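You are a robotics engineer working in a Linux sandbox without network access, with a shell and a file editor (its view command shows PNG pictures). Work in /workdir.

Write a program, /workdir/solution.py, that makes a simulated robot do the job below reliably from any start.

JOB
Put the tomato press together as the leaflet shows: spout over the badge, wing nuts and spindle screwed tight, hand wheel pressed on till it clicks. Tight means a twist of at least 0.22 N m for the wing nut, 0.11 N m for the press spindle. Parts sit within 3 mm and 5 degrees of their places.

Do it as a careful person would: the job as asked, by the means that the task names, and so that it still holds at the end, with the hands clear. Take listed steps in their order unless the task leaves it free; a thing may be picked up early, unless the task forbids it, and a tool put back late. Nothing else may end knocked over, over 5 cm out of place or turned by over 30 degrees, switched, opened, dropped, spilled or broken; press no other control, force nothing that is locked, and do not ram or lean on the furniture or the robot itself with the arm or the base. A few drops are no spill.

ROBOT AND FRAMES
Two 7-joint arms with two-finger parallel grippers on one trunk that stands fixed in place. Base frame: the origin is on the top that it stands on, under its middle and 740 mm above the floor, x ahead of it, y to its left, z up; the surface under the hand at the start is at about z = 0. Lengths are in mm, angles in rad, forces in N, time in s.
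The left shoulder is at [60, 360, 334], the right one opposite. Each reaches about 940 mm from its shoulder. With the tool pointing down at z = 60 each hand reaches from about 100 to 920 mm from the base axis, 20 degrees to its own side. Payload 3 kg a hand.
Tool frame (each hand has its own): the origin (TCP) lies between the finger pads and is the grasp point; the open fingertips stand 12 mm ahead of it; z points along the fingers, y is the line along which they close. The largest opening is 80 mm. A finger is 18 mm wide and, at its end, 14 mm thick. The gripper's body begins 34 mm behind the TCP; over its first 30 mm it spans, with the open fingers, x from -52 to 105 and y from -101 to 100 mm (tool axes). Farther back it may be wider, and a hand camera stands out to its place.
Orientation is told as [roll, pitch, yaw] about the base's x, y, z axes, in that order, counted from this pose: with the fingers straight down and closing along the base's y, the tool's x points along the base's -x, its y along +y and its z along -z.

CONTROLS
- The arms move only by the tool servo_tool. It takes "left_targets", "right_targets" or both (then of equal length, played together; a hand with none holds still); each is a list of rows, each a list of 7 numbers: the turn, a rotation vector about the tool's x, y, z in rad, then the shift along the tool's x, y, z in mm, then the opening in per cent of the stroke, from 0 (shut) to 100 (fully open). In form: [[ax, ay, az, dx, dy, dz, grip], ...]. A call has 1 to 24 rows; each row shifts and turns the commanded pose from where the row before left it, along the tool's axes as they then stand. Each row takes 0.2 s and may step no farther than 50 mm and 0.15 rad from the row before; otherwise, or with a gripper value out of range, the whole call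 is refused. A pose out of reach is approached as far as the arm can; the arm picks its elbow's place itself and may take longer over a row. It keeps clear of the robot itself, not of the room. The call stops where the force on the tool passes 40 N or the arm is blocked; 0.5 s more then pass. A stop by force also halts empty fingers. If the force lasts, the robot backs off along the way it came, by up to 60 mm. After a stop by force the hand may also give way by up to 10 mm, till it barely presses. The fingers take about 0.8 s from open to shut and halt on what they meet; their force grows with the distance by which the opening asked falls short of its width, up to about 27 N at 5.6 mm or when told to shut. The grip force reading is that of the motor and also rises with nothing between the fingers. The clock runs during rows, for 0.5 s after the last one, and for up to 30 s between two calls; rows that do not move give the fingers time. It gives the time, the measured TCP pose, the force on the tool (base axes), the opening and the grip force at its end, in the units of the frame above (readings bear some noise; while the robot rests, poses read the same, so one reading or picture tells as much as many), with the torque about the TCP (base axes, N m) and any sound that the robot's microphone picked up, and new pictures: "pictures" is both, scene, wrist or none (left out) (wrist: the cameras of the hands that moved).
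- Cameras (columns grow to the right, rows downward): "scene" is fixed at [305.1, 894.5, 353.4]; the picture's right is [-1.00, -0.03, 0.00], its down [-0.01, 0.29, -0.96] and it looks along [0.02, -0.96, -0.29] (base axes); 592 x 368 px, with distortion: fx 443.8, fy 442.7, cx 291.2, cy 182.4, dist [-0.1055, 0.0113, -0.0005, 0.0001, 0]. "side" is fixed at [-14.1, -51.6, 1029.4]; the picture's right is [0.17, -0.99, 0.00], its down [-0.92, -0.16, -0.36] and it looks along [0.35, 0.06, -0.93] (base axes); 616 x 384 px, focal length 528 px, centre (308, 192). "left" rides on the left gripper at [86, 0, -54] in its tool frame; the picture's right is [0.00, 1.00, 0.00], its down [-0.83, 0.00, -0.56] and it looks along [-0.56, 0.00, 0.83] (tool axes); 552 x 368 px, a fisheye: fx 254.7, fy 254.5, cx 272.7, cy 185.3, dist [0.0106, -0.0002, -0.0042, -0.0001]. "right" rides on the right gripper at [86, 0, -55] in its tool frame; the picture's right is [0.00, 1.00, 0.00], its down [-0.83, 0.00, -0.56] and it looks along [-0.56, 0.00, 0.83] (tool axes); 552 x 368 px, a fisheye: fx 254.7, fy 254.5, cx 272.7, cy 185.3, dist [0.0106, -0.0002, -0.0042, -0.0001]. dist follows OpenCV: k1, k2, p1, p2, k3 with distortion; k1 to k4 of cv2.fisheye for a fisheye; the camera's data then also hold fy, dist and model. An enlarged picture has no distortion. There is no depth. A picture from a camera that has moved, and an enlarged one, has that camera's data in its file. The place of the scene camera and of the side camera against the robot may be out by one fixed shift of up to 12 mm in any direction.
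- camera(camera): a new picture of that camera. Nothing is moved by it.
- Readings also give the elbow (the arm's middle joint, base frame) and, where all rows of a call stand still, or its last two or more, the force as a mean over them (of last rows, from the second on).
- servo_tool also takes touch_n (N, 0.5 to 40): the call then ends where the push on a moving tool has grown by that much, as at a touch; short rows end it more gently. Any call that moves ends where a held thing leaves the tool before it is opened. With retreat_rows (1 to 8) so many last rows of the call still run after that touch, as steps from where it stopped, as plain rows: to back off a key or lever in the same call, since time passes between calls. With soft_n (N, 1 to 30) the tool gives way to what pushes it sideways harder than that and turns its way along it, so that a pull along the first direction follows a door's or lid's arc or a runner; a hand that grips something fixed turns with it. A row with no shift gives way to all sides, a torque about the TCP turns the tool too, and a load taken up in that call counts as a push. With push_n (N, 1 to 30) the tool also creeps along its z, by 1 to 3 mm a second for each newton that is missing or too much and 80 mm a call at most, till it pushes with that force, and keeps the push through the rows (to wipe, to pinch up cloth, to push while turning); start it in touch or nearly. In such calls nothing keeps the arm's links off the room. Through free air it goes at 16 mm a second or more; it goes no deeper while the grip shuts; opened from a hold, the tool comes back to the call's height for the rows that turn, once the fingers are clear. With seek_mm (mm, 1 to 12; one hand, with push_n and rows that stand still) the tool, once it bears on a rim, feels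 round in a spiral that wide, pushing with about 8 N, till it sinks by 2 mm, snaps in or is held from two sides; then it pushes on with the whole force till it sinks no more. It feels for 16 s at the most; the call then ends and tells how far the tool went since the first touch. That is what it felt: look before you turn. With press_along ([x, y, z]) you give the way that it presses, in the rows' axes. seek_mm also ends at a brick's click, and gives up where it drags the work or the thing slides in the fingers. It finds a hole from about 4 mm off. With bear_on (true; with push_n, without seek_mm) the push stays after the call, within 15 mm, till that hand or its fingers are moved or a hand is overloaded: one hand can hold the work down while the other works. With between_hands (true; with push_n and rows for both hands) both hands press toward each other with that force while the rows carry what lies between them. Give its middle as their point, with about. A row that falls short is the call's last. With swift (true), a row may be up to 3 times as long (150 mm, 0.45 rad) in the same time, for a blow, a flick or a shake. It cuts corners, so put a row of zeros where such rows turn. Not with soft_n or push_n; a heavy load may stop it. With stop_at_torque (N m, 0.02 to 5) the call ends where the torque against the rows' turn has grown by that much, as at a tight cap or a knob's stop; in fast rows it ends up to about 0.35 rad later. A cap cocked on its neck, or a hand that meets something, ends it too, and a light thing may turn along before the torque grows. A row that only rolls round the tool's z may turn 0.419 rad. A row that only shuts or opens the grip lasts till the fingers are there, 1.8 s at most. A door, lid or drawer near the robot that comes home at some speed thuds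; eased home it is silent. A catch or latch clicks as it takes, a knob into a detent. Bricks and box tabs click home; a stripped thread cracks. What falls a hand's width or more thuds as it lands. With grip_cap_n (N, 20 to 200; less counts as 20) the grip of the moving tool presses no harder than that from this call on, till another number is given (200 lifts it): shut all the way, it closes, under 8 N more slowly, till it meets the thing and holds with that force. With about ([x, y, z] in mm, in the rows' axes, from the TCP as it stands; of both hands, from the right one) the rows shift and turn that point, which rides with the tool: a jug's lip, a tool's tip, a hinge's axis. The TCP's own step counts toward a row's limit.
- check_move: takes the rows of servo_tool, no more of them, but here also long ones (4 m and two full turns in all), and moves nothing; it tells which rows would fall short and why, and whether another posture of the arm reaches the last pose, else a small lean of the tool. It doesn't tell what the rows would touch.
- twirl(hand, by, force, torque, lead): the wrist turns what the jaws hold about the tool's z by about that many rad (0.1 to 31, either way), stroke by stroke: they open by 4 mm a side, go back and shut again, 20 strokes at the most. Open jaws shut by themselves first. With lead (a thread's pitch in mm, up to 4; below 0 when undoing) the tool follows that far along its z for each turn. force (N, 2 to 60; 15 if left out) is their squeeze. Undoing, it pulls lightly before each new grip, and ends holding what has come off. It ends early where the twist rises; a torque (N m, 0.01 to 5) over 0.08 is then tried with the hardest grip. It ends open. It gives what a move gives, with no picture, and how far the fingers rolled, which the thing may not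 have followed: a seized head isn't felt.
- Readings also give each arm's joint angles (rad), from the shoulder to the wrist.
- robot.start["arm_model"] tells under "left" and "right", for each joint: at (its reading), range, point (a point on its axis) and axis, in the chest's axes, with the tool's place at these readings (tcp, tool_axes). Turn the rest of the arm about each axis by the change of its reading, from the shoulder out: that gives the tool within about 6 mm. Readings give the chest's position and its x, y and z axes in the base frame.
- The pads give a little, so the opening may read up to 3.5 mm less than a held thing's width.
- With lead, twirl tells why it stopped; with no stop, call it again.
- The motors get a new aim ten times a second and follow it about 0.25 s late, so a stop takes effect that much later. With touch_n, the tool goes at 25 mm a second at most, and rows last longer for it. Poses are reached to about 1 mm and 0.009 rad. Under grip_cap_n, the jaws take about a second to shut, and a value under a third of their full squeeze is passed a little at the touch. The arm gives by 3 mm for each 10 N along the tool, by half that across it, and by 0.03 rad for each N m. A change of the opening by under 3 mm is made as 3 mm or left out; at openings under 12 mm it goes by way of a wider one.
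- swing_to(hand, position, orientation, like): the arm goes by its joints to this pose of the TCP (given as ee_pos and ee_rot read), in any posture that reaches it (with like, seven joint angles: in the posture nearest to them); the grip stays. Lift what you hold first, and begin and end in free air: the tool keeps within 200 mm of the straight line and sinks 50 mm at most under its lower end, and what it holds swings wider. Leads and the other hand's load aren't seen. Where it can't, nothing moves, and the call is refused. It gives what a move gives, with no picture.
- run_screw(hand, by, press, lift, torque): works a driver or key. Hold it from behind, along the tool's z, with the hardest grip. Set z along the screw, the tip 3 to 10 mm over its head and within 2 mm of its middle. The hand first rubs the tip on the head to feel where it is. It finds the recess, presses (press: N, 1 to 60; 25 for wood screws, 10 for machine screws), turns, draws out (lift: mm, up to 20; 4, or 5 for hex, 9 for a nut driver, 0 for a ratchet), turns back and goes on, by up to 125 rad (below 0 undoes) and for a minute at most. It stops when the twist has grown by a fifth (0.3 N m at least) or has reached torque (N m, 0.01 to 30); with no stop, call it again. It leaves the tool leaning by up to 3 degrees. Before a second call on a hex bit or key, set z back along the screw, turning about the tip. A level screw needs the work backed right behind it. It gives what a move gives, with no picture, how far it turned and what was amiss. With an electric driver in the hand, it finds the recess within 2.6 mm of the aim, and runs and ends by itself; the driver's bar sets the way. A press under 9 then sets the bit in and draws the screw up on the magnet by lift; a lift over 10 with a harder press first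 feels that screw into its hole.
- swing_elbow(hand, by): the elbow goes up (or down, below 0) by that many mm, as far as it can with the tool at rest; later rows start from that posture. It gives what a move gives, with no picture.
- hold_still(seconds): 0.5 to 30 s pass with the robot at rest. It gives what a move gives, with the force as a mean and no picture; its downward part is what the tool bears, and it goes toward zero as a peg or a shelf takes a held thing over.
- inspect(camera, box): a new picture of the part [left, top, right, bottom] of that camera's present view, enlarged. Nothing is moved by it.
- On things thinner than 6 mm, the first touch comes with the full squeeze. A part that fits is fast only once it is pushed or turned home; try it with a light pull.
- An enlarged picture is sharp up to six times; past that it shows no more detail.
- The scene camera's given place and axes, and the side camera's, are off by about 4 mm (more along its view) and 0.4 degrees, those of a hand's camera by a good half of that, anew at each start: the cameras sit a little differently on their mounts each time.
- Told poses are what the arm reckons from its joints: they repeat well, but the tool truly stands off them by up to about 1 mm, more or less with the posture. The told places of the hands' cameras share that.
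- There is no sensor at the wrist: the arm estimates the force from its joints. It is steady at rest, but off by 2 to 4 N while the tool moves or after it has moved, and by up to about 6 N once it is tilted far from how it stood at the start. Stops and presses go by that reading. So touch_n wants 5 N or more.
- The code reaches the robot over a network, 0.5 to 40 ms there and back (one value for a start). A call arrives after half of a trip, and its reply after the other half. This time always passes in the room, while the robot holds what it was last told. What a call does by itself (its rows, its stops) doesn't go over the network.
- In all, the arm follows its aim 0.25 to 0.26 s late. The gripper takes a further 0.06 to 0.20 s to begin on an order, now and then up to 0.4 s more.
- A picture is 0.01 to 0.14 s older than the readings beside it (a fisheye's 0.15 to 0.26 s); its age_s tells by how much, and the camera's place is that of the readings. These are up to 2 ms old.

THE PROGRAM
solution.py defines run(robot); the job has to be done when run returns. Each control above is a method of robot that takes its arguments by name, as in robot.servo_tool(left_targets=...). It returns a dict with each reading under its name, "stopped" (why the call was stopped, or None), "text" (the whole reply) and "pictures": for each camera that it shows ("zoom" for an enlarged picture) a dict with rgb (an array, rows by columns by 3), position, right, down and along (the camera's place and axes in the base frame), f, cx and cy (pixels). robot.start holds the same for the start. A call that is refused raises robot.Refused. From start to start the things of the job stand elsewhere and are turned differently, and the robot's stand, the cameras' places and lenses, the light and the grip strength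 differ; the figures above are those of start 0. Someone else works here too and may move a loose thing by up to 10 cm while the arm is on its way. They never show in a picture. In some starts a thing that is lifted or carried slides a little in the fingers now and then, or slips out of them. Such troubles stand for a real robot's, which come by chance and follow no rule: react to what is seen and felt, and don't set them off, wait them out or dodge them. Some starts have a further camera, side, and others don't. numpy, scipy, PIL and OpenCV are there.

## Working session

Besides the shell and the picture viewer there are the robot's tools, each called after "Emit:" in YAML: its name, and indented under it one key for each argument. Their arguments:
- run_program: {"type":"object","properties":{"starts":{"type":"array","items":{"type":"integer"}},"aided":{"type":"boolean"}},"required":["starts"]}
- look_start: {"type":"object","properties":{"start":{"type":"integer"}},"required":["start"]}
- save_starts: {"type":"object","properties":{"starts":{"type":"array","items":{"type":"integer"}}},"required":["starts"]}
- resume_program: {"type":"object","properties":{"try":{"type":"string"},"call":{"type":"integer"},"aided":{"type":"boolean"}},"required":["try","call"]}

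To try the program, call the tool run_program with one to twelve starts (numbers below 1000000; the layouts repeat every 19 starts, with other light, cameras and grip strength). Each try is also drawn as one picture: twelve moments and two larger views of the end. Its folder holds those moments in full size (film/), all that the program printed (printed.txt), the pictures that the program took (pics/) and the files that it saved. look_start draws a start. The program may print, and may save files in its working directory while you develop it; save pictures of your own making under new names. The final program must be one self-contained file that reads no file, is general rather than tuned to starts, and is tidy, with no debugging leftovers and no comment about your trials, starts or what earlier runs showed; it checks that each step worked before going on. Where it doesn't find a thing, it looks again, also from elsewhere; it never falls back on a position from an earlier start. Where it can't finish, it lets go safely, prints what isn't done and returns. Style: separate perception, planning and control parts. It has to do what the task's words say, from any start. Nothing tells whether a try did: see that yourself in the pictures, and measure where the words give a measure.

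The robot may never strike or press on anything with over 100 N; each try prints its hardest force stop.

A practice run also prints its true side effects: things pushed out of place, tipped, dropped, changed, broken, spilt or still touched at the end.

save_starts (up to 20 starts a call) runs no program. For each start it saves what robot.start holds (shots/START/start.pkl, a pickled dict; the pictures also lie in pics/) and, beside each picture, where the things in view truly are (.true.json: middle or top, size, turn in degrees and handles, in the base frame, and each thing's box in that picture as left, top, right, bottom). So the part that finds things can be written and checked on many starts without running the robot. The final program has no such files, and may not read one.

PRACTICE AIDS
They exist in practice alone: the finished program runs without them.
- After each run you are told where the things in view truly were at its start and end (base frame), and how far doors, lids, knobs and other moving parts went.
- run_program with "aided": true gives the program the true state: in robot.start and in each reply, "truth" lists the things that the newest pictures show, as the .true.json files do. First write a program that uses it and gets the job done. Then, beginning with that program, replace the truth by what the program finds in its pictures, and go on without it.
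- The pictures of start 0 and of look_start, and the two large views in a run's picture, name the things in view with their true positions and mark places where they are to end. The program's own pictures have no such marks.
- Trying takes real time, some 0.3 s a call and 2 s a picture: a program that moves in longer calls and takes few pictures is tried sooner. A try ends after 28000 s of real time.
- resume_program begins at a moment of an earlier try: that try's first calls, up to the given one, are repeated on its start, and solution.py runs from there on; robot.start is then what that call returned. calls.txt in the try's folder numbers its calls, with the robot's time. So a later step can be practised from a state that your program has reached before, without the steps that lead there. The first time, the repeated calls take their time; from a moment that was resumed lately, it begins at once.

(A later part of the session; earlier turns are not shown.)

```bash
cd /workdir && cat src/e_planning.py src/e_zgrasps.py
```

```text
# ======================================================================================
# Planning: free space, postures and paths
# ======================================================================================

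MAST = Shape(cylinder(60, 0, 80), box(-40, 90, -26, 26, 0, 125), cylinder(30, 0, 900, frame=shift(-45)))
SHELF_DEPTH, SHELF_UNDERSIDE = 260.0, 725.0
PEDESTAL_RADIUS = 76.0


class HeightMap:
    """The height of everything that stands on the table, seen from above."""

    CORNER, SIZE, CELL = np.array([-150.0, -750.0]), np.array([960.0, 1620.0]), 1.5
    BLOCK = 8

    def __init__(self, bodies):
        self.heights = np.zeros((self.SIZE / self.CELL).astype(int), np.float32)
        for points in [MAST.surface(4.0)] + [b.surface(4.0 if b.shape.reach > 200 else 1.4) for b in bodies]:
            np.maximum.at(self.heights, self.cells(points, self.CELL, self.heights), points[:, 2])
        self._grown = {}

    def raised(self, height, nearest_x):
        """The map as if things of this height stood everywhere beyond the given x."""
        result, first = copy.copy(self), int((nearest_x - self.CORNER[0]) / self.CELL)
        result.heights, result._grown = self.heights.copy(), {}
        result.heights[first:] = np.maximum(self.heights[first:], height)
        return result

    def cells(self, points, size, grid):
        index = ((points[..., :2] - self.CORNER) / size).astype(np.int32)
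        return np.clip(index[..., 0], 0, grid.shape[0] - 1), np.clip(index[..., 1], 0, grid.shape[1] - 1)

    def height(self, points, margin):
        """The greatest height within the margin around each point."""
        if margin not in self._grown:
            width = 2 * int(round(margin / self.CELL)) + 1
            disc = cv2.getStructuringElement(cv2.MORPH_ELLIPSE, (width, width))
            self._grown[margin] = cv2.dilate(self.heights, disc)
        return self._grown[margin][self.cells(points, self.CELL, self.heights)]

    def ball_height(self, centres, radius):
        """The lowest height that a ball's centre may have at each place."""
        size = self.CELL * self.BLOCK
        if ("ball", radius) not in self._grown:
            rows, columns = self.heights.shape
            coarse = self.heights.reshape(rows // self.BLOCK, self.BLOCK, -1, self.BLOCK).max((1, 3))
            n = int(radius / size) + 1
            padded, grown = np.pad(coarse, n), np.zeros_like(coarse)
            for i, j in itertools.product(range(-n, n + 1), repeat=2):
                gap = max(0.0, math.hypot(i, j) - 0.7) * size
                if gap < radius:
                    window = padded[n + i:n + i + len(coarse), n + j:n + j + coarse.shape[1]]
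                    grown = np.maximum(grown, window + math.sqrt(radius ** 2 - gap ** 2))
            self._grown["ball", radius] = grown
        grown = self._grown["ball", radius]
        return grown[self.cells(centres, size, grown)]


def transform_all(poses, points):
    return points.astype(np.float32) @ poses[:, :3, :3].transpose(0, 2, 1).astype(np.float32) \
        + poses[:, None, :3, 3].astype(np.float32)


def nearest(first, second):
    """For each of n sets of points, the least distance to another set (or to its own n-th set)."""
    second = second[None] if second.ndim == 2 else second
    return np.sqrt(((first[:, :, None] - second[:, None]) ** 2).sum(-1).min((1, 2)))


def finger_points(gap, step):
    return np.concatenate([apply(frame, FINGER.surface(step)) for frame in finger_frames(gap)])


class FreeSpace:
    """What one arm may do while the other arm and all things stand still."""

    def __init__(self, heights, walls, arm, other_arm, other_joints):
        self.heights, self.arm = heights, arm
        self.front_wall, self.side_wall = walls
        self.pedestals = np.array([arm.shoulder[:2], other_arm.shoulder[:2]])
        balls, hand = other_arm.balls(other_arm.frames(other_joints))
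        self.other = np.concatenate([balls[0], hand[0]])

    def _above(self, points, margin, rise):
        return (points[..., 2] > self.heights.height(points, margin) + rise).all(1)

    def _from_walls(self, points):
        return np.minimum(self.front_wall - points[..., 0], points[..., 1] - self.side_wall).min(1)

    def _from_shelf(self, points):
        return np.hypot(np.maximum(0, self.front_wall - SHELF_DEPTH - points[..., 0]),
                        np.maximum(0, SHELF_UNDERSIDE - points[..., 2])).min(1)

    def fingers_free(self, poses, gap, margin):
        return self._above(transform_all(poses, finger_points(gap, 3.0)), margin, 0.7)

    def hand_free(self, poses, gap, margin):
        """Whether the hand fits at each pose; the fingers may come nearer to things than its body."""
        poses = np.asarray(poses)
        free = self.fingers_free(poses, gap, margin)
        for step in (18.0, 7.0):
            body = transform_all(poses[free], HAND.surface(step))
            free[free] = self._above(body, margin + 4.0, margin + 1.0) & (self._from_walls(body) > 30)
        return free

    def _room(self, frames):
        """The least room, beyond a basic allowance, between this arm and walls, shelf and robot."""
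        balls, hand = self.arm.balls(frames)
        big, small = self.arm.BALL_RADIUS, self.arm.HAND_BALL_RADIUS
        room = [self._from_walls(balls[:, 2:]) - big - 12, self._from_walls(hand) - small - 12,
                self._from_shelf(balls) - big, self._from_shelf(hand) - small - 25,
                SHELF_UNDERSIDE - hand[..., 2].max(1) - small,
                nearest(balls[:, 2:], self.other) - 2 * big - 12, nearest(hand, self.other) - big - small - 12,
                (nearest(balls[:, -6:], balls[:, :3]) - 2 * big + 8) / 2.5, nearest(hand, balls[:, :10]) - big - small - 5]
        for points, radius in ((balls[:, 9:], big - 20), (hand, small - 10)):
            off_axis = np.linalg.norm(points[:, :, None, :2] - self.pedestals, axis=-1).min(-1)
            room.append(np.maximum(off_axis - PEDESTAL_RADIUS, points[..., 2] - 400).min(1) - radius)
        return np.min(room, axis=0)

    def _arm_above(self, frames, margin):
        outer = self.arm.balls(frames)[0][:, 2:-1]
        return (outer[..., 2] > self.heights.ball_height(outer, self.arm.BALL_RADIUS + margin)).all(1)

    def arm_free(self, joints, margin=12.0, room=None):
        joints = np.atleast_2d(joints)
        frames = self.arm.frames(joints)
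        return self._arm_above(frames, margin) & (self.arm.slack(joints) > 0.02) \
            & (self._room(frames) > (margin if room is None else room))

    def hovers(self, tools, points, margin=12.0):
        """Whether the given points of hand and load are well above all things at each tool pose."""
        return self._above(transform_all(np.asarray(tools), points), margin + 10, margin + 6)

    def travel_free(self, joints, points, margin=12.0, room=None):
        joints = np.atleast_2d(joints)
        free = self.arm_free(joints, margin, room)
        free[free] = self.hovers(self.arm.frames(joints[free])[:, 7], points, margin)
        return free

    def welcome(self, joints):
        """Whether postures are well away from those that the robot has refused."""
        refused = np.reshape(self.arm.shunned, (-1, 7))
        return (np.linalg.norm(np.atleast_2d(joints)[:, None] - refused, axis=-1) > 0.25).all(1)

    def strain(self, joints):
        """A measure of how awkward postures are."""
        frames = self.arm.frames(joints)
        axes = frames[:, :7, :3, 2]
        jacobian = np.concatenate([np.cross(axes, frames[:, 7:, :3, 3] - frames[:, :7, :3, 3]) / 400, axes], 2)
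        agility = np.linalg.svd(jacobian, compute_uv=False)[:, -1]
        near_limit = np.maximum(0, 0.4 - np.minimum(joints - self.arm.limits[:, 0], self.arm.limits[:, 1] - joints))
        return (12 * (near_limit ** 2).sum(1) + 12 * np.maximum(0, 0.22 - agility)
                + np.maximum(0, 600 - frames[:, 3, 2, 3]) / 150
                + np.maximum(0, 25 - self._room(frames)) / 15
                + 0.25 * (joints[:, [0, 2]] ** 2).sum(1) + 0.08 * joints[:, 4] ** 2)

    def best_postures(self, poses, near=None, wrist_room=False):
        """For each pose the best free posture and its cost; the cost is infinite where there is none."""
        best, cost = np.zeros((len(poses), 7)), np.full(len(poses), np.inf)
        if len(poses):
            index, joints = self.arm.postures(poses)
            keep = (np.abs(joints[:, [0, 2, 4]]) < 2.2).all(1)
            keep[keep] = self.arm_free(joints[keep], 8.0, 5.0) & self.welcome(joints[keep])
            index, joints = index[keep], joints[keep]
            costs = self.strain(joints)
            if wrist_room:
                costs += 3.0 * np.abs(joints[:, 6] - self.arm.stroke_start)
            if near is not None:
                costs += 0.15 * np.linalg.norm(joints - near, axis=1)
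            order = np.argsort(-costs)
            best[index[order]], cost[index[order]] = joints[order], costs[order]
        return best, cost

    def lookout(self, eye, aim, near, points):
        """A posture in which the hand's camera looks from about this place at the aim, or None."""
        poses, misses = [], []
        for offset in ((0, 0, 0), (0, 0, 40), (30, 0, 0), (-30, 0, 0), (0, 30, 0), (0, -30, 0)):
            camera = shift(*np.add(eye, offset))
            along = unit(aim - camera[:3, 3])
            for sign in (1, -1):
                right = unit(np.cross(np.cross(along, (0, sign, 0)), along))
                camera[:3, :3] = np.c_[right, np.cross(along, right), along]
                poses.append(camera @ rot_x(-0.19) @ inverse(CAMERA_MOUNT))
                misses.append(np.linalg.norm(offset) / 40)
        joints, costs = self.best_postures(poses, near)
        order = [k for k in np.argsort(costs + misses) if costs[k] < np.inf]
        return next((joints[k] for k in order if self.travel_free(joints[k], points)[0]), None)

    def glide(self, joints, goal):
        """The posture after a straight move of the tool, or None if the arm is not free all the way."""
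        start = self.arm.tool(joints)
        length = np.linalg.norm(goal[:3, 3] - start[:3, 3]) + 150 * np.linalg.norm(rotation_vector(inverse(start) @ goal))
        passed = [joints]
        for share in spaced(0.0, 1.0, 30 / max(length, 1.0))[1:]:
            passed.append(self.arm.follow(passed[-1], blend(start, goal, share)))
            if passed[-1] is None or np.abs(passed[-1] - passed[-2]).max() > 0.5:
                return None
        room = min(3.0, self._room(self.arm.frames(joints))[0] - 1)
        return passed[-1] if self.arm_free(np.array(passed[1:]), 4.0, room).all() else None

    def way_free(self, joints, way, points):
        """Whether the tool may move straight from pose to pose, near to where it hovers."""
        for start, end in zip(way, way[1:]):
            if not self.hovers([blend(start, end, share) for share in np.linspace(0, 1, 9)[1:]], points, 2.0).all():
                return False
            joints = self.glide(joints, end)
            if joints is None:
                return False
        return True

    def rise_clear(self, joints, points, least):
        """The posture straight above this one from which the arm may travel, or None."""
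        tool = self.arm.tool(joints)
        for lift in least + np.arange(0, 260, 20):
            raised = moved(tool, lift * UP)
            if self.hovers([raised], points, 13.0)[0]:
                hover = self.glide(joints, raised)
                if hover is None or self.travel_free(hover, points, room=-math.inf)[0]:
                    return hover
        return None

    def above(self, joints, points):
        """This posture if the arm may travel from it, else one straight above it, else None."""
        return joints if self.travel_free(joints, points, 9.0, -math.inf)[0] else self.rise_clear(joints, points, 10)

    def _line_free(self, start, end, points):
        steps = int(np.abs((end - start) * [1, 1, 1, 1, 0.6, 0.6, 0.3]).sum() / 0.04) + 2
        line = np.linspace(start, end, steps + 1)[1:-1]
        room = min(9.0, self._room(self.arm.frames([start, end])).min() - 1)
        if self.welcome([start, end]).all() and not self.welcome(line).all():
            return False
        return all(self.travel_free(part, points, 7.0, room).all() for part in (line[::5], line))

    def path(self, start, goal, points):
        """Joint waypoints from start to goal (two random trees, then cut short), or None."""
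        if self._line_free(start, goal, points):
            return [goal]
        random = np.random.default_rng(len(self.arm.shunned))
        trees = [[[start]], [[goal]]]
        for attempt in range(1500):
            branches = trees[attempt % 2]
            anchor = branches[random.integers(len(branches))][-1] if attempt % 3 == 2 else \
                start + random.uniform() * (goal - start)
            target = anchor + random.normal(0, random.uniform(0.15, min(0.3 + attempt / 100, 1.2)), 7)
            if not (self.travel_free(target, points)[0] and self.welcome(target)[0]):
                continue
            reached = []
            for tree in trees:
                for branch in sorted(tree, key=lambda b: np.linalg.norm(b[-1] - target) + 0.3 * len(b))[:2]:
                    if self._line_free(branch[-1], target, points):
                        reached.append(branch + [target])
                        tree.append(reached[-1])
                        break
            if len(reached) == 2:
                return self._shorten(reached[0] + reached[1][-2::-1], points, random)[1:]
        return None

    def _shorten(self, path, points, random):
        for _ in range(25):
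            k = int(random.integers(1, len(path) - 1))
            if self._line_free(path[k - 1], path[k + 1], points):
                path = path[:k] + path[k + 1:]
                if len(path) == 2:
                    break
                continue
            share = random.uniform(0.2, 0.8)
            between = path[k - 1] + share * (path[k + 1] - path[k - 1])
            nearer = path[k] + random.uniform(0.1, 0.5, 7) * (between - path[k])
            if self.travel_free(nearer, points, 9.0)[0] and self._line_free(path[k - 1], nearer, points) \
                    and self._line_free(nearer, path[k + 1], points):
                path[k] = nearer
        return path


# ======================================================================================
# Planning II: grips, and the moves that bring a part to its place
# ======================================================================================

PAD_MIDDLE = 3.4


class Grasp(NamedTuple):
    pose: np.ndarray     # of the tool, in the part's frame
    width: float
    lean: float          # of the tool against the part's axis
    cost: float


def pinches(point, width, leans, spins=(0.0,), depths=(PAD_MIDDLE, 6.0, 8.0), cost=0.0):
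    """Grips across a point of a part. The depth is how far ahead of the TCP that point lies."""
    return [Grasp(shift(*point) @ rot_z(spin) @ rot_y(lean) @ TOOL_DOWN @ shift(z=-depth), width, lean,
                  cost + 0.6 * abs(lean) + 0.25 * (depth - depths[0]))
            for lean in np.radians(leans) for spin in spins for depth in depths]


SLIGHT_LEANS = (0, -15, 15, -30, 30, 45)
ALL_LEANS = (0, *[sign * lean for lean in (15, 30, 40, 50, 62, 75, 90, 110, 130) for sign in (1, -1)])
QUARTER = math.pi / 2
GRASPS = {
    "basin": pinches((0, 0, 9), 10, (0, -15, 15), np.radians(range(30, 151, 20)), (8.5,))
    + pinches((0, 0, 9), 10, (0,), np.radians(range(-180, 1, 30)), (8.5,), cost=2.5),
    "disc": pinches((0, 0, 18), 23.6, SLIGHT_LEANS),
    "drum": pinches((0, 46.6, 57), 3.0, (0, -15, 15, 30), (0.0, math.pi), (PAD_MIDDLE,)),
    "plate": pinches((0, 0, 46), 23.6, SLIGHT_LEANS + (-45, 60, -60, 75, 90), depths=(PAD_MIDDLE,)),
    "button": pinches((0, 0, 8), 24, ALL_LEANS, depths=(6.0, 8.0)),
    "sleeve": pinches((0, 0, 104), 20, (0,), depths=(PAD_MIDDLE,))
    + pinches((0, 0, 97), 20, ALL_LEANS[1:15], depths=(PAD_MIDDLE, 6.0), cost=0.5),
    "crossbar": pinches((0, 0, 9), 32, SLIGHT_LEANS[:5], depths=(5.0, 7.0))
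    + pinches((28, 0, 9), 32, SLIGHT_LEANS[:5], (0.0, math.pi), (5.0, 7.0), cost=2.0),
    "washer": pinches((0, 0, 1.5), 22, (0, -15, 15), depths=(8.0, 9.5, 11.3)),
    "nut": pinches((0, 0, 15), 41.5, ALL_LEANS + (150, -150, 180), (QUARTER,), (PAD_MIDDLE, 6.0, 8.0, 9.2))
    + [Grasp(shift(z=7) @ rot_x(QUARTER) @ g.pose, 14.5, QUARTER, g.cost)
       for g in pinches((0, 0, 0), 14.5, (0,), (0.0, math.pi), (6.0,), cost=3.0)],
    "spindle": pinches((0, 0, 46), 23.6, ALL_LEANS)
    + pinches((0, 0, 22), 12.5, (-90, 90), depths=(PAD_MIDDLE,), cost=3.0),
    "wheel": pinches((0, 0, 20), 56, SLIGHT_LEANS + (-45,), depths=(PAD_MIDDLE, 6.0)),
}


class Place(NamedTuple):
    """Somewhere for a part to be: all the poses that will do."""

    poses: list
    entry: float = 0.0
    drop: float = 0.0
    support: Body = None
    straight: bool = False     # whether the hand must be in line with the part
    cost: float = 0.0


class Hold(NamedTuple):
    """A hand on a part."""

    part: np.ndarray
    grasp: Grasp
    opening: float
    rise: float
    cost: float
    joints: np.ndarray = None
    hover: np.ndarray = None

    @property
    def tool(self):
        return moved(self.part @ self.grasp.pose, self.rise * UP)


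class Move(NamedTuple):
    side: str
    pick: Hold
    put: Hold
    place: Place

    @property
    def cost(self):
        return self.pick.cost + self.put.cost + self.pick.grasp.cost + self.place.cost


def hand_points(gap, load=None, grasp=None):
    """Points on the hand, and on a shape that it holds, in the tool's frame."""
    points = [HAND.surface(12.0), finger_points(gap, 8.0)]
    if load is not None:
        points.append(apply(inverse(grasp), load.surface(9.0)))
    return np.concatenate(points)


def clears_part(shape, hold):
    """Whether the open hand can come straight down to its hold without touching the part."""
    points = np.concatenate([finger_points(hold.opening, 3.0), PALM])
    lifted = apply(hold.grasp.pose, points) + np.array([-1.2, 2, 5, 9, 14, 22, 34])[:, None, None] * hold.part[2, :3]
    return not shape.contains(lifted, -1.5).any()


class MovePlanner:
    """Finds the first of the moves that take one part to its goal."""

    def __init__(self, body, spaces):
        self.body, self.spaces, self.grasps = body, spaces, GRASPS[body.kind]
        self._fitting, self._reached = {}, {}

    def _fitting_holds(self, place, index):
        """The holds with one grasp for which the hand has room."""
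        key = id(place), index
        if key not in self._fitting:
            grasp, space, holds = self.grasps[index], self.spaces["left"], {}
            tools = np.array(place.poses) @ grasp.pose
            for rise, play in itertools.product(sorted({0.0, place.drop / 2, place.drop}), (6.0, 3.5)):
                opening = min(max(grasp.width + 2 * play, 13.0), FULL_GAP)
                todo = np.array([k for k, tool in enumerate(tools) if k not in holds and tool[2, 2] < 0.2], int)
                poses = shift(z=rise) @ tools[todo]
                fits = space.hand_free(poses, opening, 1.5)
                fits[fits] = space.fingers_free(poses[fits], grasp.width - 1, 0.0)
                roomy = space.hand_free(poses[fits], opening, 4.5)
                for k, easy in zip(todo[fits], roomy):
                    cost = 0.2 * rise + 0.2 * (6 - play) + (0.0 if easy else 1.0) + 0.5 * (1 + tools[k, 2, 2])
                    cost += 4.0 * abs(tools[k, 2, 1])
                    holds[k] = Hold(place.poses[k], grasp, opening, rise, cost)
            self._fitting[key] = place, sorted(holds.values(), key=lambda hold: hold.cost)
        return self._fitting[key][1]

    def _best_hold(self, side, place, index):
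        key = side, id(place), index
        if key not in self._reached:
            space, holds = self.spaces[side], self._fitting_holds(place, index)
            joints, strain = space.best_postures([hold.tool for hold in holds], wrist_room=place.straight)
            ranked = [hold._replace(joints=q, cost=hold.cost + s) for hold, q, s in zip(holds, joints, strain) if s < np.inf]
            ranked.sort(key=lambda hold: hold.cost)
            checked = (self._with_hover(space, hold, place) for hold in ranked[:8])
            self._reached[key] = next((hold for hold in checked if hold), None)
        return self._reached[key]

    def _with_hover(self, space, hold, place):
        for opening in (hold.opening, hold.opening + 10):
            hold = hold._replace(opening=min(opening, FULL_GAP))
            if clears_part(self.body.shape, hold) and space.hand_free([hold.tool], hold.opening, 1.5)[0]:
                points = hand_points(hold.opening, self.body.shape, hold.grasp.pose)
                hover = space.rise_clear(hold.joints, points, max(place.entry + 20, 45))
                return None if hover is None else hold._replace(hover=hover)
        return None

    def carry(self, start, end):
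        """The cheapest single move between two places, or None."""
        bounds = []
        for index, grasp in enumerate(self.grasps):
            if (grasp.lean == 0 or not end.straight) and self._fitting_holds(start, index) \
                    and self._fitting_holds(end, index):
                least = sum(self._fitting_holds(place, index)[0].cost for place in (start, end))
                bounds.append((least + grasp.cost + end.cost, index))
        best = None
        for bound, index in sorted(bounds):
            if best and best.cost < bound + 1.5:
                break
            for side in self.spaces:
                pick = self._best_hold(side, start, index)
                put = pick and self._best_hold(side, end, index)
                if put and (not best or Move(side, pick, put, end).cost < best.cost):
                    best = Move(side, pick, put, end)
        return best

    def _place_at(self, pose):
        return Place(look_alikes(self.body.kind, pose))

    def _by_way_of(self, start, stands, goal):
        best = None
        for stand in stands:
            if best and best.cost < stand.cost + 6:
                break
            move = self.carry(start, stand)
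            if move and (not best or move.cost < best.cost) and self.carry(self._place_at(move.put.part), goal):
                best = move
        return best

    def first_move(self, goal, stands, spots):
        """Straight to the goal; else to a stand where the part is gripped anew; else to an open spot."""
        start = self._place_at(self.body.pose)
        move = self.carry(start, goal) or self._by_way_of(start, stands, goal)
        for spot in [] if move else spots:
            move = self.carry(start, spot)
            there = move and self._place_at(move.put.part)
            if move and (self.carry(there, goal) or self._by_way_of(there, stands, goal)):
                return move
            move = None
        return move


def all_yaws(pose):
    return [shift(*pose[:3, 3]) @ rot_z(a) @ placed(pose, (0, 0, 0)) for a in circle_of(24)]


def goal_of(fit, mate):
    pose = mate.pose @ shift(*fit.seat)
    if fit.kind not in ("basin", "crossbar"):
        pose = shift(*pose[:3, 3])
    poses = all_yaws(pose) if fit.kind == "nut" else look_alikes(fit.kind, pose)
    return Place(poses, fit.entry, fit.drop, mate, straight=fit.fixing != "rests")


def open_ground(boards, heights, radius):
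    """Points on the boards that have flat ground all round, and the board of each."""
    found = []
    for board in boards:
        points = apply(board.pose, [(x, y, BOARD_TOP) for x in (-85, 0, 85) for y in (-90, 0, 90)])
        found += [(p, board) for p in points[heights.height(points, radius) < BOARD_TOP + 1]]
    return found


def stands_for(body, scene, heights):
    """Where a part may be stood upright, to be gripped anew from above."""
    stands = []

    def add(pose, support, cost, entry=0.0):
        if heights.height(pose[:3, 3], 24.0) < pose[2, 3] + entry + 2:
            poses = look_alikes(body.kind, pose) if body.kind == "basin" else all_yaws(shift(*pose[:3, 3]))
            stands.append(Place(poses, entry, support=support, cost=cost))

    for support in scene.built:
        if (body.kind, support.kind) == ("nut", "crossbar"):
            for x in (-46, 46):
                add(support.pose @ shift(x, 0, 16), support, 0.0)
    for board in scene.boards:
        if (body.kind, board.kind) == ("spindle", "peg board"):
            add(board.pose @ TUBE @ shift(z=10), board, 0.0, 32.0)
        if (body.kind, board.kind) == ("nut", "peg board"):
            for peg in WASHER_PEGS:
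                add(board.pose @ peg @ shift(z=16), board, 2.0, 6.0)
    if body.kind not in ("spindle", "sleeve"):
        for point, board in open_ground(scene.boards, heights, min(body.shape.reach, 60.0) + 15):
            add(placed(body.pose if body.kind == "basin" else np.eye(4), point), board,
                3.0 + np.linalg.norm(point - body.middle) / 300)
    return sorted(stands, key=lambda stand: stand.cost)[:8]


def spots_for(body, scene, heights):
    """Where a part may be laid down as it lies now, but with room around it."""
    ground = open_ground(scene.boards, heights, body.shape.reach + 25)
    ground.sort(key=lambda found: np.linalg.norm(found[0] - [380, body.middle[1] / 2, 0]))
    spots = []
    for point, board in ground[:4]:
        for yaw in circle_of(4):
            pose = rot_z(yaw - yaw_of(body.pose @ rot_y(-QUARTER))) @ body.pose
            pose = moved(pose, point - apply(pose, body.shape.middle))
            lowest = apply(pose, body.shape.surface(3.0))[:, 2].min()
            spots.append(Place([moved(pose, (BOARD_TOP - lowest) * UP)], support=board))
    return spots
```

```bash
cd /workdir && cat src/f_control.py src/g_skills.py
```

```text
# ======================================================================================
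# Control I: one arm's motions, grip and camera
# ======================================================================================

class Trouble(Exception):
    """A step that did not go as planned."""


class Arm:
    """Drives one arm and keeps track of its state and of what it holds."""

    ROW_SHIFT, ROW_TURN, ROW_ROLL, ROWS = 40.0, 0.14, 0.4, 24
    FIELD = np.array([[-180.0, -170.0], [180.0, 165.0]])    # the useful part of the fisheye picture

    def __init__(self, robot, side):
        self.robot, self.side = robot, side
        self.model = Kinematics(side, robot.start)
        self.load, self.grip, self.load_width = None, np.eye(4), 0.0
        self.read(robot.start)
        self.opening = self.gap
        self.lens = robot.start["pictures"][side]
        self.told_mount = placed(CAMERA_MOUNT, apply(inverse(self.pose), self.lens["position"]))
        self.mount_error, self.wood = np.eye(4), np.zeros(2)

    def read(self, reply):
        def value(name):
            return np.array(reply[f"{self.side}_{name}"], float)

        self.reply = reply
        self.pose = pose_from_reading(value("ee_pos"), value("ee_rot"))
        self.joints, self.gap = value("joint angles"), float(value("finger_gap"))
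        self.force, self.torque = value("ft_force"), value("torque")
        if self.load and self.gap < self.load_width / 4:
            lost, self.load = self.load, None
            raise Trouble(f"the {lost.kind} slipped out of the fingers")

    def points(self):
        return hand_points(self.gap, self.load and self.load.shape, inverse(self.grip))

    def blockers(self, tool):
        held = [(self.load.shape, tool @ self.grip)] if self.load else []
        return [(FINGER, tool @ frame) for frame in finger_frames(self.gap)] + held

    def rows(self, rows, **options):
        """Play rows of (turn, shift) in the tool's axes. Returns why they were stopped, or None."""
        grip = float(np.clip(self.opening / FULL_GAP * 100, 0, 100))
        for first in range(0, len(rows), self.ROWS):
            targets = [[*map(float, row), grip] for row in rows[first:first + self.ROWS]]
            self.read(self.robot.servo_tool(**{self.side + "_targets": targets}, pictures="none", **options))
            if self.reply["stopped"]:
                return self.reply["stopped"]
        return None

    def move(self, *way, step=ROW_SHIFT, **options):
        """Straight moves of the tool from pose to pose. Returns why they were stopped, or None."""
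        rows = []
        for start, goal in zip((self.pose, *way), way):
            change = inverse(start) @ goal
            spin = rotation_vector(change)
            count = int(max(np.linalg.norm(change[:3, 3]) / step, np.linalg.norm(spin) / self.ROW_TURN)) + 1
            rows += [[*spin / count, *turn(-spin * k / count)[:3, :3] @ change[:3, 3] / count] for k in range(count)]
        return self.rows(rows, **options)

    def go(self, *way, **options):
        """The same through free air, where nothing should stop the tool."""
        stop = self.move(*way, **options)
        if stop or distance_between(self.pose, way[-1]) > 8:
            raise Trouble(f"the {self.side} hand did not get where it was sent ({stop or 'out of reach'})")

    def settle(self, goal, point=(0.0, 0.0, 0.0), tolerance=0.35, lean=0.012):
        """Go to a pose, and correct until the given point of the tool is where that pose has it."""
        self.go(goal, step=25.0)
        for _ in range(5):
            miss, leaning = apply(goal, point) - apply(self.pose, point), angle_between(self.pose, goal) > lean
            if np.linalg.norm(miss[:2]) < tolerance and abs(miss[2]) < 1.0 and not leaning:
                break
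            self.go(goal if leaning else moved(self.pose, 0.7 * miss))
        note("settle", _, miss, angle_between(self.pose, goal))

    def lower(self, distance, step, **options):
        """Straight down, or up, in rows of at most one step. Returns why that was stopped, or None."""
        count = int(abs(distance) / step) + 1
        return self.rows([[0, 0, 0, *(-distance / count * self.pose[2, :3])]] * count, **options)

    def swing(self, joints):
        """Go to a posture along the straight line in joint space, in short hops.
        Returns the posture to which the robot refused to go, or None."""
        hops = int((np.abs(joints - self.joints) / [0.7, 0.7, 0.9, 0.7, 1.2, 1.2, 2.9]).max()) + 1
        for waypoint in np.linspace(self.joints, joints, hops + 1)[1:]:
            pose = self.model.tool(waypoint)
            try:
                self.read(self.robot.swing_to(hand=self.side, position=pose[:3, 3].tolist(),
                                              orientation=angles_of(pose).tolist(), like=waypoint.tolist()))
            except self.robot.Refused as refusal:
                note("refused", self.side, self.joints, waypoint, refusal)
                return waypoint
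            if np.abs((self.joints - waypoint)[[1, 3, 5]]).max() > 0.05:
                note("swing off", self.side, waypoint, self.joints - waypoint, self.pose[:3, 3] - pose[:3, 3])
            if self.reply["stopped"]:
                raise Trouble(f"the {self.side} arm was stopped: {self.reply['stopped']}")
        return None

    def set_opening(self, opening, **options):
        self.opening = opening
        self.rows([[0.0] * 6], **options)

    def take(self, body, grip):
        """Note that the fingers hold this body, at this pose in the tool's frame."""
        self.load, self.grip, self.load_width = body, grip, self.gap

    def rest(self, seconds=0.5):
        self.read(self.robot.hold_still(seconds=seconds))

    def offsets_of(self, tool, points):
        """Where points show in the hand camera's fisheye picture, from its centre."""
        local = apply(inverse(tool @ self.told_mount), points)
        angles = np.arctan2(np.hypot(local[..., 0], local[..., 1]), local[..., 2])
        return self.lens["f"] * angles[..., None] * unit(local[..., :2])

    def share_seen(self, tool, points, others):
        """The share of the points that the camera would show with the hand at this pose."""
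        offsets, eye = self.offsets_of(tool, points), (tool @ self.told_mount)[:3, 3]
        seen = ((offsets > self.FIELD[0] + 10) & (offsets < self.FIELD[1] - 10)).all(1)
        for blocker in self.blockers(tool) + others:
            seen[seen] = ~hidden_by(*blocker, points[seen], eye)
        return seen.mean()

    def photo(self, points, margin):
        """An enlarged picture of the points and a margin around them. The arm should be at rest."""
        points = (np.reshape(points, (-1, 1, 3)) + margin * np.r_[np.eye(3), -np.eye(3)]).reshape(-1, 3)
        offsets = np.clip(self.offsets_of(self.pose, points), *self.FIELD)
        half = np.minimum(max(np.ptp(offsets, axis=0).max() / 2, 46), np.ptp(self.FIELD, axis=0) / 2)
        middle = np.clip((offsets.min(0) + offsets.max(0)) / 2, self.FIELD[0] + half, self.FIELD[1] - half)
        return self.zoom(middle - half, middle + half)

    def zoom(self, low, high):
        """An enlarged picture of a part of the fisheye's, given by its corners' offsets from the centre."""
        frame = [int(v) for v in np.r_[low, high] + [self.lens["cx"], self.lens["cy"]] * 2]
        picture = self.robot.inspect(camera=self.side, box=frame)["pictures"]["zoom"]
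        view = View(np.asarray(picture["rgb"]), camera_pose(picture) @ self.mount_error, picture["f"],
                    (picture["cx"] - 0.5, picture["cy"] - 0.5), self.blockers(self.pose))
        view.wood = self.wood
        return view

    def calibrate(self):
        """Find how the camera really sits on the hand, from pictures of the finger pads."""
        self.mount_error, shots = np.eye(4), []
        for gap in (24.0, 76.0):
            self.set_opening(gap)
            self.rest()
            for side in (-1, 1):
                view = self.photo(apply(self.pose, (0, side * (gap / 2 + 5), 2)), 21.0)
                view.pose = self.told_mount
                shots.append((view, pad_edges(self.gap, side)))
        error, support = true_mount(shots)
        note("mount", self.side, error[:3, 3], support)
        if support > 0.6:
            self.mount_error = error
        return support > 0.6


# ======================================================================================
# Control II: both arms among the things on the table
# ======================================================================================

PARKED = {"left": np.array([-0.6, -0.75, 0, 2.35, 0, 1.54, 0]), "right": np.array([0.0, -0.75, 0, 2.35, 0, 1.54, 0])}
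TALLEST_LOOSE_THING = 160.0
TOUCH, BUMP = 7.0, 15.0    # forces (N) that end a careful move, and a move through what should be air


class Rig:
    """Moves the arms without collisions."""

    def __init__(self, robot, scene):
        self.scene = scene
        self.arms = {side: Arm(robot, side) for side in SIDES}

    def other(self, arm):
        return self.arms["left" if arm.side == "right" else "right"]

    def holder(self):
        """The arm that has a part in its fingers, if any."""
        return next((arm for arm in self.arms.values() if arm.load), None)

    def heights(self, without=()):
        """Until the leaflet has been seen, the far part of the table is kept clear of."""
        heights = HeightMap(self.scene.bodies([*without, *(arm.load for arm in self.arms.values())]))
        heights = heights if self.scene.built else heights.raised(TALLEST_LOOSE_THING, 100.0)
        return heights if self.scene.others else heights.raised(SHAPES["leaflet"].high[2] + 7, 540.0)

    def space(self, arm, heights=None, other_joints=None):
        other = self.other(arm)
        return FreeSpace(heights or self.heights(), self.scene.walls, arm.model, other.model,
                         other.joints if other_joints is None else other_joints)

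    def spaces(self, arm):
        """The arm's free space if loose things might stand anywhere, and as they were last seen."""
        heights = self.heights()
        return self.space(arm, heights.raised(TALLEST_LOOSE_THING, 100.0)), self.space(arm, heights)

    def rise(self, arm, spaces):
        """Lift the hand straight up to where it may travel."""
        for _ in range(3):
            for space in spaces:
                top = space.above(arm.joints, arm.points())
                if top is arm.joints:
                    return
                if top is not None:
                    return arm.go(arm.model.tool(top))
            arm.go(moved(arm.pose, 40 * UP), touch_n=BUMP)

    def cross(self, arm, joints, spaces):
        """Swing from one posture over the things to another one."""
        points = arm.points()
        for _ in range(5):
            usable = (s for s in spaces if s.travel_free([arm.joints, joints], points, 7.0, -math.inf).all())
            path = next(filter(None, (space.path(arm.joints, joints, points) for space in usable)), None)
            if path is None:
                break
            refused = next((r for r in map(arm.swing, path) if r is not None), None)
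            if refused is None:
                return
            arm.model.shunned.append(refused)
            if spaces[-1].way_free(arm.joints, [arm.pose, arm.model.tool(refused)], points):
                arm.move(arm.model.tool(refused))
            if not spaces[-1].welcome(joints)[0]:
                if distance_between(arm.pose, arm.model.tool(joints)) < 5:
                    return
                break
        raise Trouble(f"the {arm.side} arm finds no way to where it is needed")

    def travel(self, arm, joints):
        """Take the arm to a posture: up, across, and down with care."""
        spaces = self.spaces(arm)
        self.rise(arm, spaces)
        top = spaces[0].above(joints, arm.points())
        self.cross(arm, joints if top is None else top, spaces)
        if distance_between(arm.pose, arm.model.tool(joints)) > 8:
            arm.go(arm.model.tool(joints), step=10.0, touch_n=BUMP)

    def park(self, arm):
        if np.abs(arm.joints - PARKED[arm.side]).max() > 0.2:
            self.travel(arm, PARKED[arm.side])

    def take_turn(self, side):
        """The arm of that side, with the other one out of its way."""
        self.park(self.other(self.arms[side]))
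        return self.arms[side]


# ======================================================================================
# Control III: going to look
# ======================================================================================

class Observer:
    """Takes the pictures that tell where things are, and keeps the scene up to date."""

    # The lines across the table along which each hand looks, at first and when something is missing.
    LANES = [{"left": 290, "right": -220}, {"left": 120, "right": -380}, {"left": 440, "right": -50}]
    TABLE_FRAMES = (((-180, -165), (45, 60)), ((-45, -165), (180, 60)))
    ROOM_FRAMES = (((-180, -170), (180, 70)),)
    STEPS_ASIDE = [(0, 0, 0)] + [(reach * math.cos(a), reach * math.sin(a), lift)
                                 for a in circle_of(12) for reach in (45, 80) for lift in (0, 30, 70)]

    def __init__(self, rig):
        self.rig, self.scene = rig, rig.scene

    def _look_from(self, arm, eye, aim, frames):
        joints = self.rig.spaces(arm)[0].lookout(eye, aim, arm.joints, arm.points())
        if joints is None:
            return []
        self.rig.travel(arm, joints)
        arm.rest()
        return [arm.zoom(*frame) for frame in frames]

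    def _sweep(self, side, y):
        """Pictures of a strip of the table from three places, and one of the room behind it."""
        arm = self.rig.take_turn(side)
        if not arm.load:
            arm.set_opening(FULL_GAP)
        views = [view for eye in ((450, y, 420), (210, y + 110, 420), (210, y - 110, 420))
                 for view in self._look_from(arm, eye, (325, y, 0), self.TABLE_FRAMES)]
        wide = [] if self.scene.others else self._look_from(arm, (230, y - 60, 450), (600, y - 170, 50), self.ROOM_FRAMES)
        if views and not arm.wood.any():
            arm.wood[:] = wood_chroma(views)
        return views, wide

    def survey(self, wanted):
        """Look over the whole table, and from more places until the press and the wanted kinds of part are found."""
        views, wide_views = [], []
        holder = self.rig.holder()
        for lanes in self.LANES:
            for side in sorted(SIDES, key=lambda s: np.abs(self.rig.arms[s].joints - PARKED[s]).max() < 0.2):
                near, wide = self._sweep(side, lanes[side])
                views, wide_views = views + near, wide_views + wide
            if wide_views:
                read_walls(self.scene, views + wide_views)
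            press_found = read_table(self.scene, views, wide_views, holder and holder.load)
            note("survey", [(b.kind, b.middle.round()) for b in self.scene.bodies()])
            if press_found and set(wanted) <= {body.kind for body in self.scene.loose}:
                return

    def close_views(self, arm, subjects, margin, others):
        """Pictures of each subject (some points) from two places near the hand's pose, to which it returns."""
        home, space, hand = arm.pose, self.rig.space(arm), arm.points()
        points = np.concatenate([subject[::len(subject) // 40 + 1] for subject in subjects])
        poses = [moved(home, step) for step in self.STEPS_ASIDE]
        ways = [[home, placed(home, [*home[:2, 3], pose[2, 3]]), pose] for pose in poses]
        sights = unit([(pose @ CAMERA_MOUNT)[:3, 3] - points.mean(0) for pose in poses])
        shares = np.array([arm.share_seen(pose, points, others) for pose in poses])
        merits = shares / (shares.max() + 0.01) + 0.3 * sights[:, 2] - 0.002 * np.array(self.STEPS_ASIDE)[:, 2]
        merits[0] += 0.1
        pairs = merits + merits[:, None] + 1.6 * np.minimum(np.arccos(np.clip(sights @ sights.T, -1, 1)), 0.5)
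        free = functools.lru_cache(None)(lambda k: k == 0 or space.way_free(arm.joints, ways[k], hand))
        ranked = (divmod(k, len(poses)) for k in np.argsort(-pairs, axis=None))
        views = []
        for k in sorted(set(next(pair for pair in ranked if free(pair[0]) and free(pair[1]))), reverse=True):
            if k:
                arm.go(*ways[k][1:])
            arm.rest()
            views += [arm.photo(subject, margin) for subject in subjects]
            if k:
                arm.go(*ways[k][1::-1])
        return views

    def locate_press(self, views, others=()):
        """Fit the press as it is built so far to close views. Returns how well they confirm it."""
        shape, pose = self.scene.press_shape(), self.scene.built[0].pose
        found, support = best_fit(shape, pose, views, (1e-4, 1e-4, 0.02, 3, 3, 2), others)
        self.scene.shift_press(found @ inverse(pose))
        note("press", found[:3, 3], yaw_of(found), "moved", found[:3, 3] - pose[:3, 3], support)
        return support

    def locate_support(self, arm, hold, place):
        """Measure where the thing is onto which the held part is to go."""
        support, shape = place.support, arm.load.shape
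        if support not in self.scene.built and not place.entry:
            return
        middles = [(x, 0, 0) for x in COLUMNS] if arm.load.kind == "crossbar" else [(0, 0, 0)]
        radius = 5.0 if arm.load.kind in ("crossbar", "sleeve", "washer", "nut", "button") else shape.high[0] + 8
        ring = np.array([(radius * math.cos(a), radius * math.sin(a), place.entry + 1) for a in circle_of(12)])
        others = self.scene.blockers([arm.load, support])
        views = self.close_views(arm, [apply(hold.part, ring + middle) for middle in middles], 22.0, others)
        doubt, widest = (1e-4, 1e-4, 0.01, 3, 3, 2), 3.0
        if support in self.scene.built:
            if self.locate_press(views) < 0.35:
                show(views, self.scene.blockers([arm.load]))
                raise Trouble("the press is not where it was")
            doubt, widest = (1e-4, 1e-4, 0.005, 1, 1, 0.7), 1.5
        others = self.scene.blockers([arm.load, support])
        pose, _ = best_fit(support.shape, support.pose, views, doubt, others, widest=widest)
        note("support", support.kind, pose[:3, 3], "moved", pose[:3, 3] - support.pose[:3, 3], _)
        show(views, [(support.shape, pose)], others)
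        support.pose = pose

    def examine(self, arm, body):
        """Measure a loose part's pose from close by; if it is on the press, the press's too."""
        mark = LOOKS[body.kind].mark or body.shape
        subject = np.concatenate([body.surface(9.0), apply(body.pose, mark.surface(2.0 if mark is not body.shape else 9.0))])
        views = self.close_views(arm, [subject], 14.0, self.scene.blockers())
        if self.scene.built[0].covers(body.middle) and body.middle[2] > BASE_TOP:
            self.locate_press(views, [(body.shape, body.pose)])
        area = body.middle[:2] + np.array([[-1], [1]]) * (15 + body.shape.reach / 3)
        match = Search(body.kind, views, self.scene, area, without=[body]).close_up(body.pose)
        note("examine", body.kind, match.body.middle, tilt_of(match.body.pose), "moved", match.body.middle - body.middle, match.likeness)
        show(views, [(body.shape, match.body.pose)], self.scene.blockers([body]))
        if match.likeness < PLAUSIBLE + 0.1:
            raise Trouble(f"the {body.kind} is not where it was")
        body.pose = match.body.pose

    def measure_grip(self, arm):
        """Measure how the held part sits in the fingers."""
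        body = arm.load
        arm.rest()
        view = arm.photo(apply(arm.pose @ arm.grip, body.shape.surface(9.0)), 8.0)
        view.pose, view.blockers = inverse(arm.pose) @ view.pose, arm.blockers(np.eye(4))[:2]
        grip, support = held_pose(body.shape, arm.grip, view)
        note("grip", body.kind, arm.gap, grip[:3, 3] - arm.grip[:3, 3], rotation_vector(grip @ inverse(arm.grip)), support)
        show([view], [(body.shape, grip)])
        arm.grip = grip


# ======================================================================================
# Control IV: taking and placing parts
# ======================================================================================

class Handler:
    """Picks parts up and sets them down."""

    def __init__(self, rig, observer):
        self.rig, self.scene, self.observer = rig, rig.scene, observer

    def approach(self, arm, body, hold):
        """Hover over a part and look at it. Returns the tool's pose for the grip, or None if the part
        lies so differently that the grip has to be planned again."""
        arm.set_opening(hold.opening)
        self.rig.travel(arm, hold.hover)
        expected = body.pose
        self.observer.examine(arm, body)
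        tool = nearest_alike(body.kind, body.pose, hold.part) @ hold.grasp.pose
        miss = (tool - hold.tool)[:3, 3] * [1, 1, 0.7]
        if np.linalg.norm(miss) < 3.5 and angle_between(tool, hold.tool) < 0.1:
            return tool
        note("replan", miss, angle_between(tool, hold.tool))
        self.scene.set_down(body)
        return None

    def reach(self, arm, body, tool):
        """Bring the open fingers down around a part."""
        arm.settle(moved(tool, 22 * UP), tolerance=0.6, lean=0.02)
        stop = arm.lower(arm.pose[2, 3] - tool[2, 3] + 0.5, 2.5, touch_n=TOUCH + 2)
        note("down", bool(stop), arm.pose[:3, 3] - tool[:3, 3], arm.force)
        if arm.pose[2, 3] > tool[2, 3] + 3:
            raise Trouble(f"the fingers met something on their way to the {body.kind}")

    def pick(self, arm, body, hold, tool):
        hover = arm.pose[2, 3]
        self.reach(arm, body, tool)
        arm.set_opening(0.0)
        note("shut", arm.gap, arm.pose[:3, 3] - tool[:3, 3], arm.force)
        if abs(arm.gap + 0.5 - hold.grasp.width) > min(0.5 * hold.grasp.width, 5.0):
            raise Trouble(f"the fingers did not close on the {body.kind} as they should")
        arm.take(body, moved(inverse(arm.pose) @ tool, (0, -(inverse(arm.pose) @ tool)[1, 3], 0)) @ inverse(hold.grasp.pose))
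        arm.lower(-12.0, 4.0)
        arm.go(placed(arm.pose, [*arm.pose[:2, 3], hover]), step=20.0)
        self.observer.measure_grip(arm)

    def insert(self, arm, target, hold, place):
        """Lower the held part onto its seat by feel. Returns whether it got there."""
        tool = target @ inverse(arm.grip)
        arm.settle(moved(tool, (place.entry + 5) * UP), arm.grip[:3, 3], lean=0.008)
        end = hold.rise if place.drop else -3.0
        for height, step in ((max(place.entry - 5, 4), 1.0), (4 + hold.rise, 4.0), (end, 1.0)):
            if arm.pose[2, 3] > tool[2, 3] + height + 0.5:
                stop = arm.lower(arm.pose[2, 3] - tool[2, 3] - height, step, touch_n=TOUCH)
                note("lower", stop and stop[:60], apply(arm.pose, arm.grip[:3, 3]) - target[:3, 3], arm.force, arm.torque)
                if stop:
                    break
        return arm.pose[2, 3] < tool[2, 3] + hold.rise + 3.0

    def put(self, arm, hold, place):
        """Take the held part to a place and seat it there, still holding it."""
        self.rig.travel(arm, hold.hover)
        seat, hover = inverse(place.support.pose) @ hold.part, arm.pose
        for _ in range(3):
            self.observer.locate_support(arm, hold, place)
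            self.observer.measure_grip(arm)
            hold = hold._replace(part=place.support.pose @ seat)
            if self.insert(arm, hold.part, hold, place):
                arm.load.pose = hold.part
                return
            arm.go(placed(arm.pose, [*arm.pose[:2, 3], hover[2, 3]]), hover, step=10.0)
        raise Trouble(f"the {arm.load.kind} does not go onto the {place.support.kind}")

    def let_go(self, arm, hold):
        arm.load = None
        arm.set_opening(hold.opening)
        note("open", arm.gap, arm.force)
        arm.lower(-12.0, 4.0)
        arm.go(placed(arm.pose, [*arm.pose[:2, 3], arm.model.tool(hold.hover)[2, 3]]), step=25.0)
```

```bash
cd /workdir && cat dev/log.py dev/y5.py dev/mk.py dev/l.sh build.py dev/sub.py
```

```text
import pickle as _pk, time as _tm, os as _os
np.set_printoptions(suppress=True,linewidth=220,precision=2,floatmode='fixed')
_L=dict(f=None,n=0,calls=0,t=0,robot=None)
def note(*a):
    if _L['f'] is None: _L['f']=open('log.txt','w')
    print('[%d]'%_L['calls'],*[('%.3f'%x if isinstance(x,float) else x) for x in a],file=_L['f'],flush=True)
def show(views,items,others=()):
    names={id(v):k for k,v in SHAPES.items()};names[id(FINGER)]='finger';nm=lambda L:[(names[id(s)],p) for s,p in L]
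    _pk.dump(([(int(v.rgb.sum()),v.pose,v.focal,v.centre,nm(v.blockers),v.wood) for v in views],nm(items),nm(others)),open('d%03d_%d_%s.pkl'%(_L['n']+1,_L['calls'],names[id(items[0][0])]),'wb'))
    for v in views:
        im=v.rgb[:,:,::-1].astype(np.float32);g=200/max(np.percentile(im,97),1)
        im=np.clip(255*(im*g/255)**0.75,0,255).astype(np.uint8).copy()
        for sh,pose in items:
            p,t=visible_edges(sh,pose,v,others)
            for u in v.project(apply(pose,p)): cv2.circle(im,(int(round(u[0]*16)),int(round(u[1]*16))),14,(0,255,0),-1,cv2.LINE_AA,4)
        _L['n']+=1;cv2.imwrite('s%03d_%d.jpg'%(_L['n'],_L['calls']),im)
class Counted:
    def __init__(s,r,first=0): s.r=r;s.start=r.start;s.Refused=r.Refused;_L['calls']=first;s.last=r.start
    def fill(s):
        s.start=dict(s.start);s.start['pictures']={k:s.r.camera(camera=k)['pictures'][k] for k in SIDES};return s
    def __getattr__(s,k):
        f=getattr(s.r,k)
        def g(**kw):
            _L['calls']+=1
            r=f(**kw)
            if 'left_ee_pos' in r: s.last=r
            for t in r.get('truth',[]):
                key=(t['name'],*t['centre'],t['yaw'] if t['name'].split()[-1] in('base','basin','nut','crossbar','spindle') else 0,t.get('tilt'))
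                if key not in _L.setdefault('seen',set()):
                    if _L['calls']>60: note('    TRUTH',*key)
                    _L['seen'].add(key)
            if _L.get('g') is None: _L['g']=open('moves.txt','w')
            side=kw.get('hand') or kw.get('camera') or ('left' if 'left_targets' in kw else 'right' if 'right_targets' in kw else None)
            if side in SIDES and k!='inspect' and side+'_ee_pos' in r: print(_L['calls'],k[:5],side[0],len(kw.get(side+'_targets',())),*[np.array(r[side+'_'+x]) for x in ('ee_pos','ee_rot','joint angles','ft_force')],r[side+'_finger_gap'],{a:b for a,b in kw.items() if a[-2:] in('_n','mm') or a=='stop_at_torque'} or '',(r['stopped'] or '')[:70],[l for l in r['text'].split('\n') if 'sound' in l.lower() or 'heard' in l.lower()] or '',file=_L['g'],flush=True)
            return r
        return g
def tell(robot,kinds=None):
    r=robot.camera(camera='side')
    for t in r.get('truth',[]):
        if kinds is None or any(k in t['name'] for k in kinds): note('  TRUTH',t['name'],t['centre'],t['yaw'],t['tilt'],t.get('foot_top_z'))
def save_state(tag,rig,extra=None):
    sc=rig.scene;f=lambda L:[(b.kind,b.pose,b.seat) for b in L]
    _pk.dump(dict(calls=_L['calls'],loose=f(sc.loose),built=f(sc.built),boards=f(sc.boards),others=f(sc.others),walls=sc.walls,extra=extra,
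        arms={s:dict(mount_error=a.mount_error,wood=a.wood,opening=a.opening,grip=a.grip,load_width=a.load_width,load=sc.loose.index(a.load) if a.load else None) for s,a in rig.arms.items()}),open('state_%04d_%s.pkl'%(_L['calls'],tag),'wb'))
def load_state(rig,S):
    sc=rig.scene
    def f(L):
        out=[Body(k,p) for k,p,_ in L]
        for b,x in zip(out,L): b.seat=x[2]
        return out
    sc.loose,sc.built,sc.boards,sc.others,sc.walls=f(S['loose']),f(S['built']),f(S['boards']),f(S['others']),S['walls']
    for s,a in rig.arms.items():
        for k,v in S['arms'][s].items(): setattr(a,k,v)
        a.load=None if a.load is None else sc.loose[a.load]
def run(robot):
    robot=Counted(robot)
    sc=Scene();rig=Rig(robot,sc);ob=Observer(rig);hd=Handler(rig,ob)
    for a in rig.arms.values():
        a.move(placed(a.pose,[430,max(a.pose[1,3],-350),370]));a.calibrate()
    ob.survey([f.kind for f in LEAFLET_STEPS])
    for fit in LEAFLET_STEPS[:10]:
        save_state(fit.kind,rig)
        body=[b for b in sc.loose if b.kind==fit.kind][0]
        for rep in range(5):
            H=rig.heights([body]);sp={s:rig.space(a,H,PARKED[rig.other(a).side]) for s,a in rig.arms.items()}
            goal=goal_of(fit,sc.part(fit.mate))
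            m=MovePlanner(body,sp).first_move(goal,stands_for(body,sc,H),spots_for(body,sc,H))
            note('=====',fit.kind,m.side,m.pick.grasp.lean,m.cost,m.place is goal,m.pick.opening,m.put.opening,m.put.rise)
            arm=rig.take_turn(m.side)
            try: tool=hd.approach(arm,body,m.pick)
            except Trouble as e:
                note('TROUBLE',e);ob.survey([fit.kind]);body=[b for b in sc.loose if b.kind==fit.kind][0];continue
            if tool is None: continue
            hd.pick(arm,body,m.pick,tool)
            hd.put(arm,m.put,m.place);hd.let_go(arm,m.put);ob.examine(arm,body)
            note('off',(inverse(sc.part(fit.mate).pose)@body.pose)[:3,3]-fit.seat,yaw_of(inverse(sc.built[0].pose)@body.pose))
            if m.place is goal: break
        sc.build(body)
    save_state('end',rig)
"""mk.py state.pkl extra.py: solution.py that resumes from a saved state"""
import sys,glob,base64,pickle
src=''.join(open(f).read() for f in sorted(glob.glob('src/*.py'))+['dev/log.py'])
raw=open(sys.argv[1],'rb').read()
src+='\nimport base64\nSTATE=_pk.loads(base64.b64decode(%r))\n'%base64.b64encode(raw).decode()
src+='''def resumed(robot):
    robot=Counted(robot,STATE['calls']).fill();sc=Scene();rig=Rig(robot,sc);load_state(rig,STATE);ob=Observer(rig)
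    return robot,sc,rig,ob,Handler(rig,ob)
'''
open('solution.py','w').write(src+''.join(open(f).read() for f in sys.argv[2:]))
compile(open('solution.py').read(),'s','exec');print('call',pickle.loads(raw)['calls'])
#!/bin/bash
# l.sh run [from call] : compact log
cat /workdir/runs/$1*/log.txt | sed 's/np.float64//g;s/array//g;s/  */ /g;s/\[ /[/g;s/stopped in row \([0-9]*\) ([a-z]* hand): the force on the tool changed /touch\1/' | awk -v f=${2:-0} -F'[][]' '$2>=f' | grep -vE "^\[[0-9]+\] (survey|edge|leaflet|drying board|peg board|mount) " | cut -c1-${W:-170}
import sys,glob
"""build.py [extra files]: concatenates src/*.py (without the task, if an extra file is given) into solution.py"""
extra=sys.argv[1:]
files=sorted(glob.glob('src/*.py'))
open('solution.py','w').write(''.join(open(f).read() for f in files+extra))
def sub(f,*pairs):
    s=open(f).read()
    for a,b in zip(pairs[::2],pairs[1::2]):
        assert a in s,(f,a)
        s=s.replace(a,b,1)
    open(f,'w').write(s)
def cut(f,a,b,new):
    s=open(f).read();i=s.index(a);j=s.index(b,i) if b else len(s)
    open(f,'w').write(s[:i]+new+s[j:])
```

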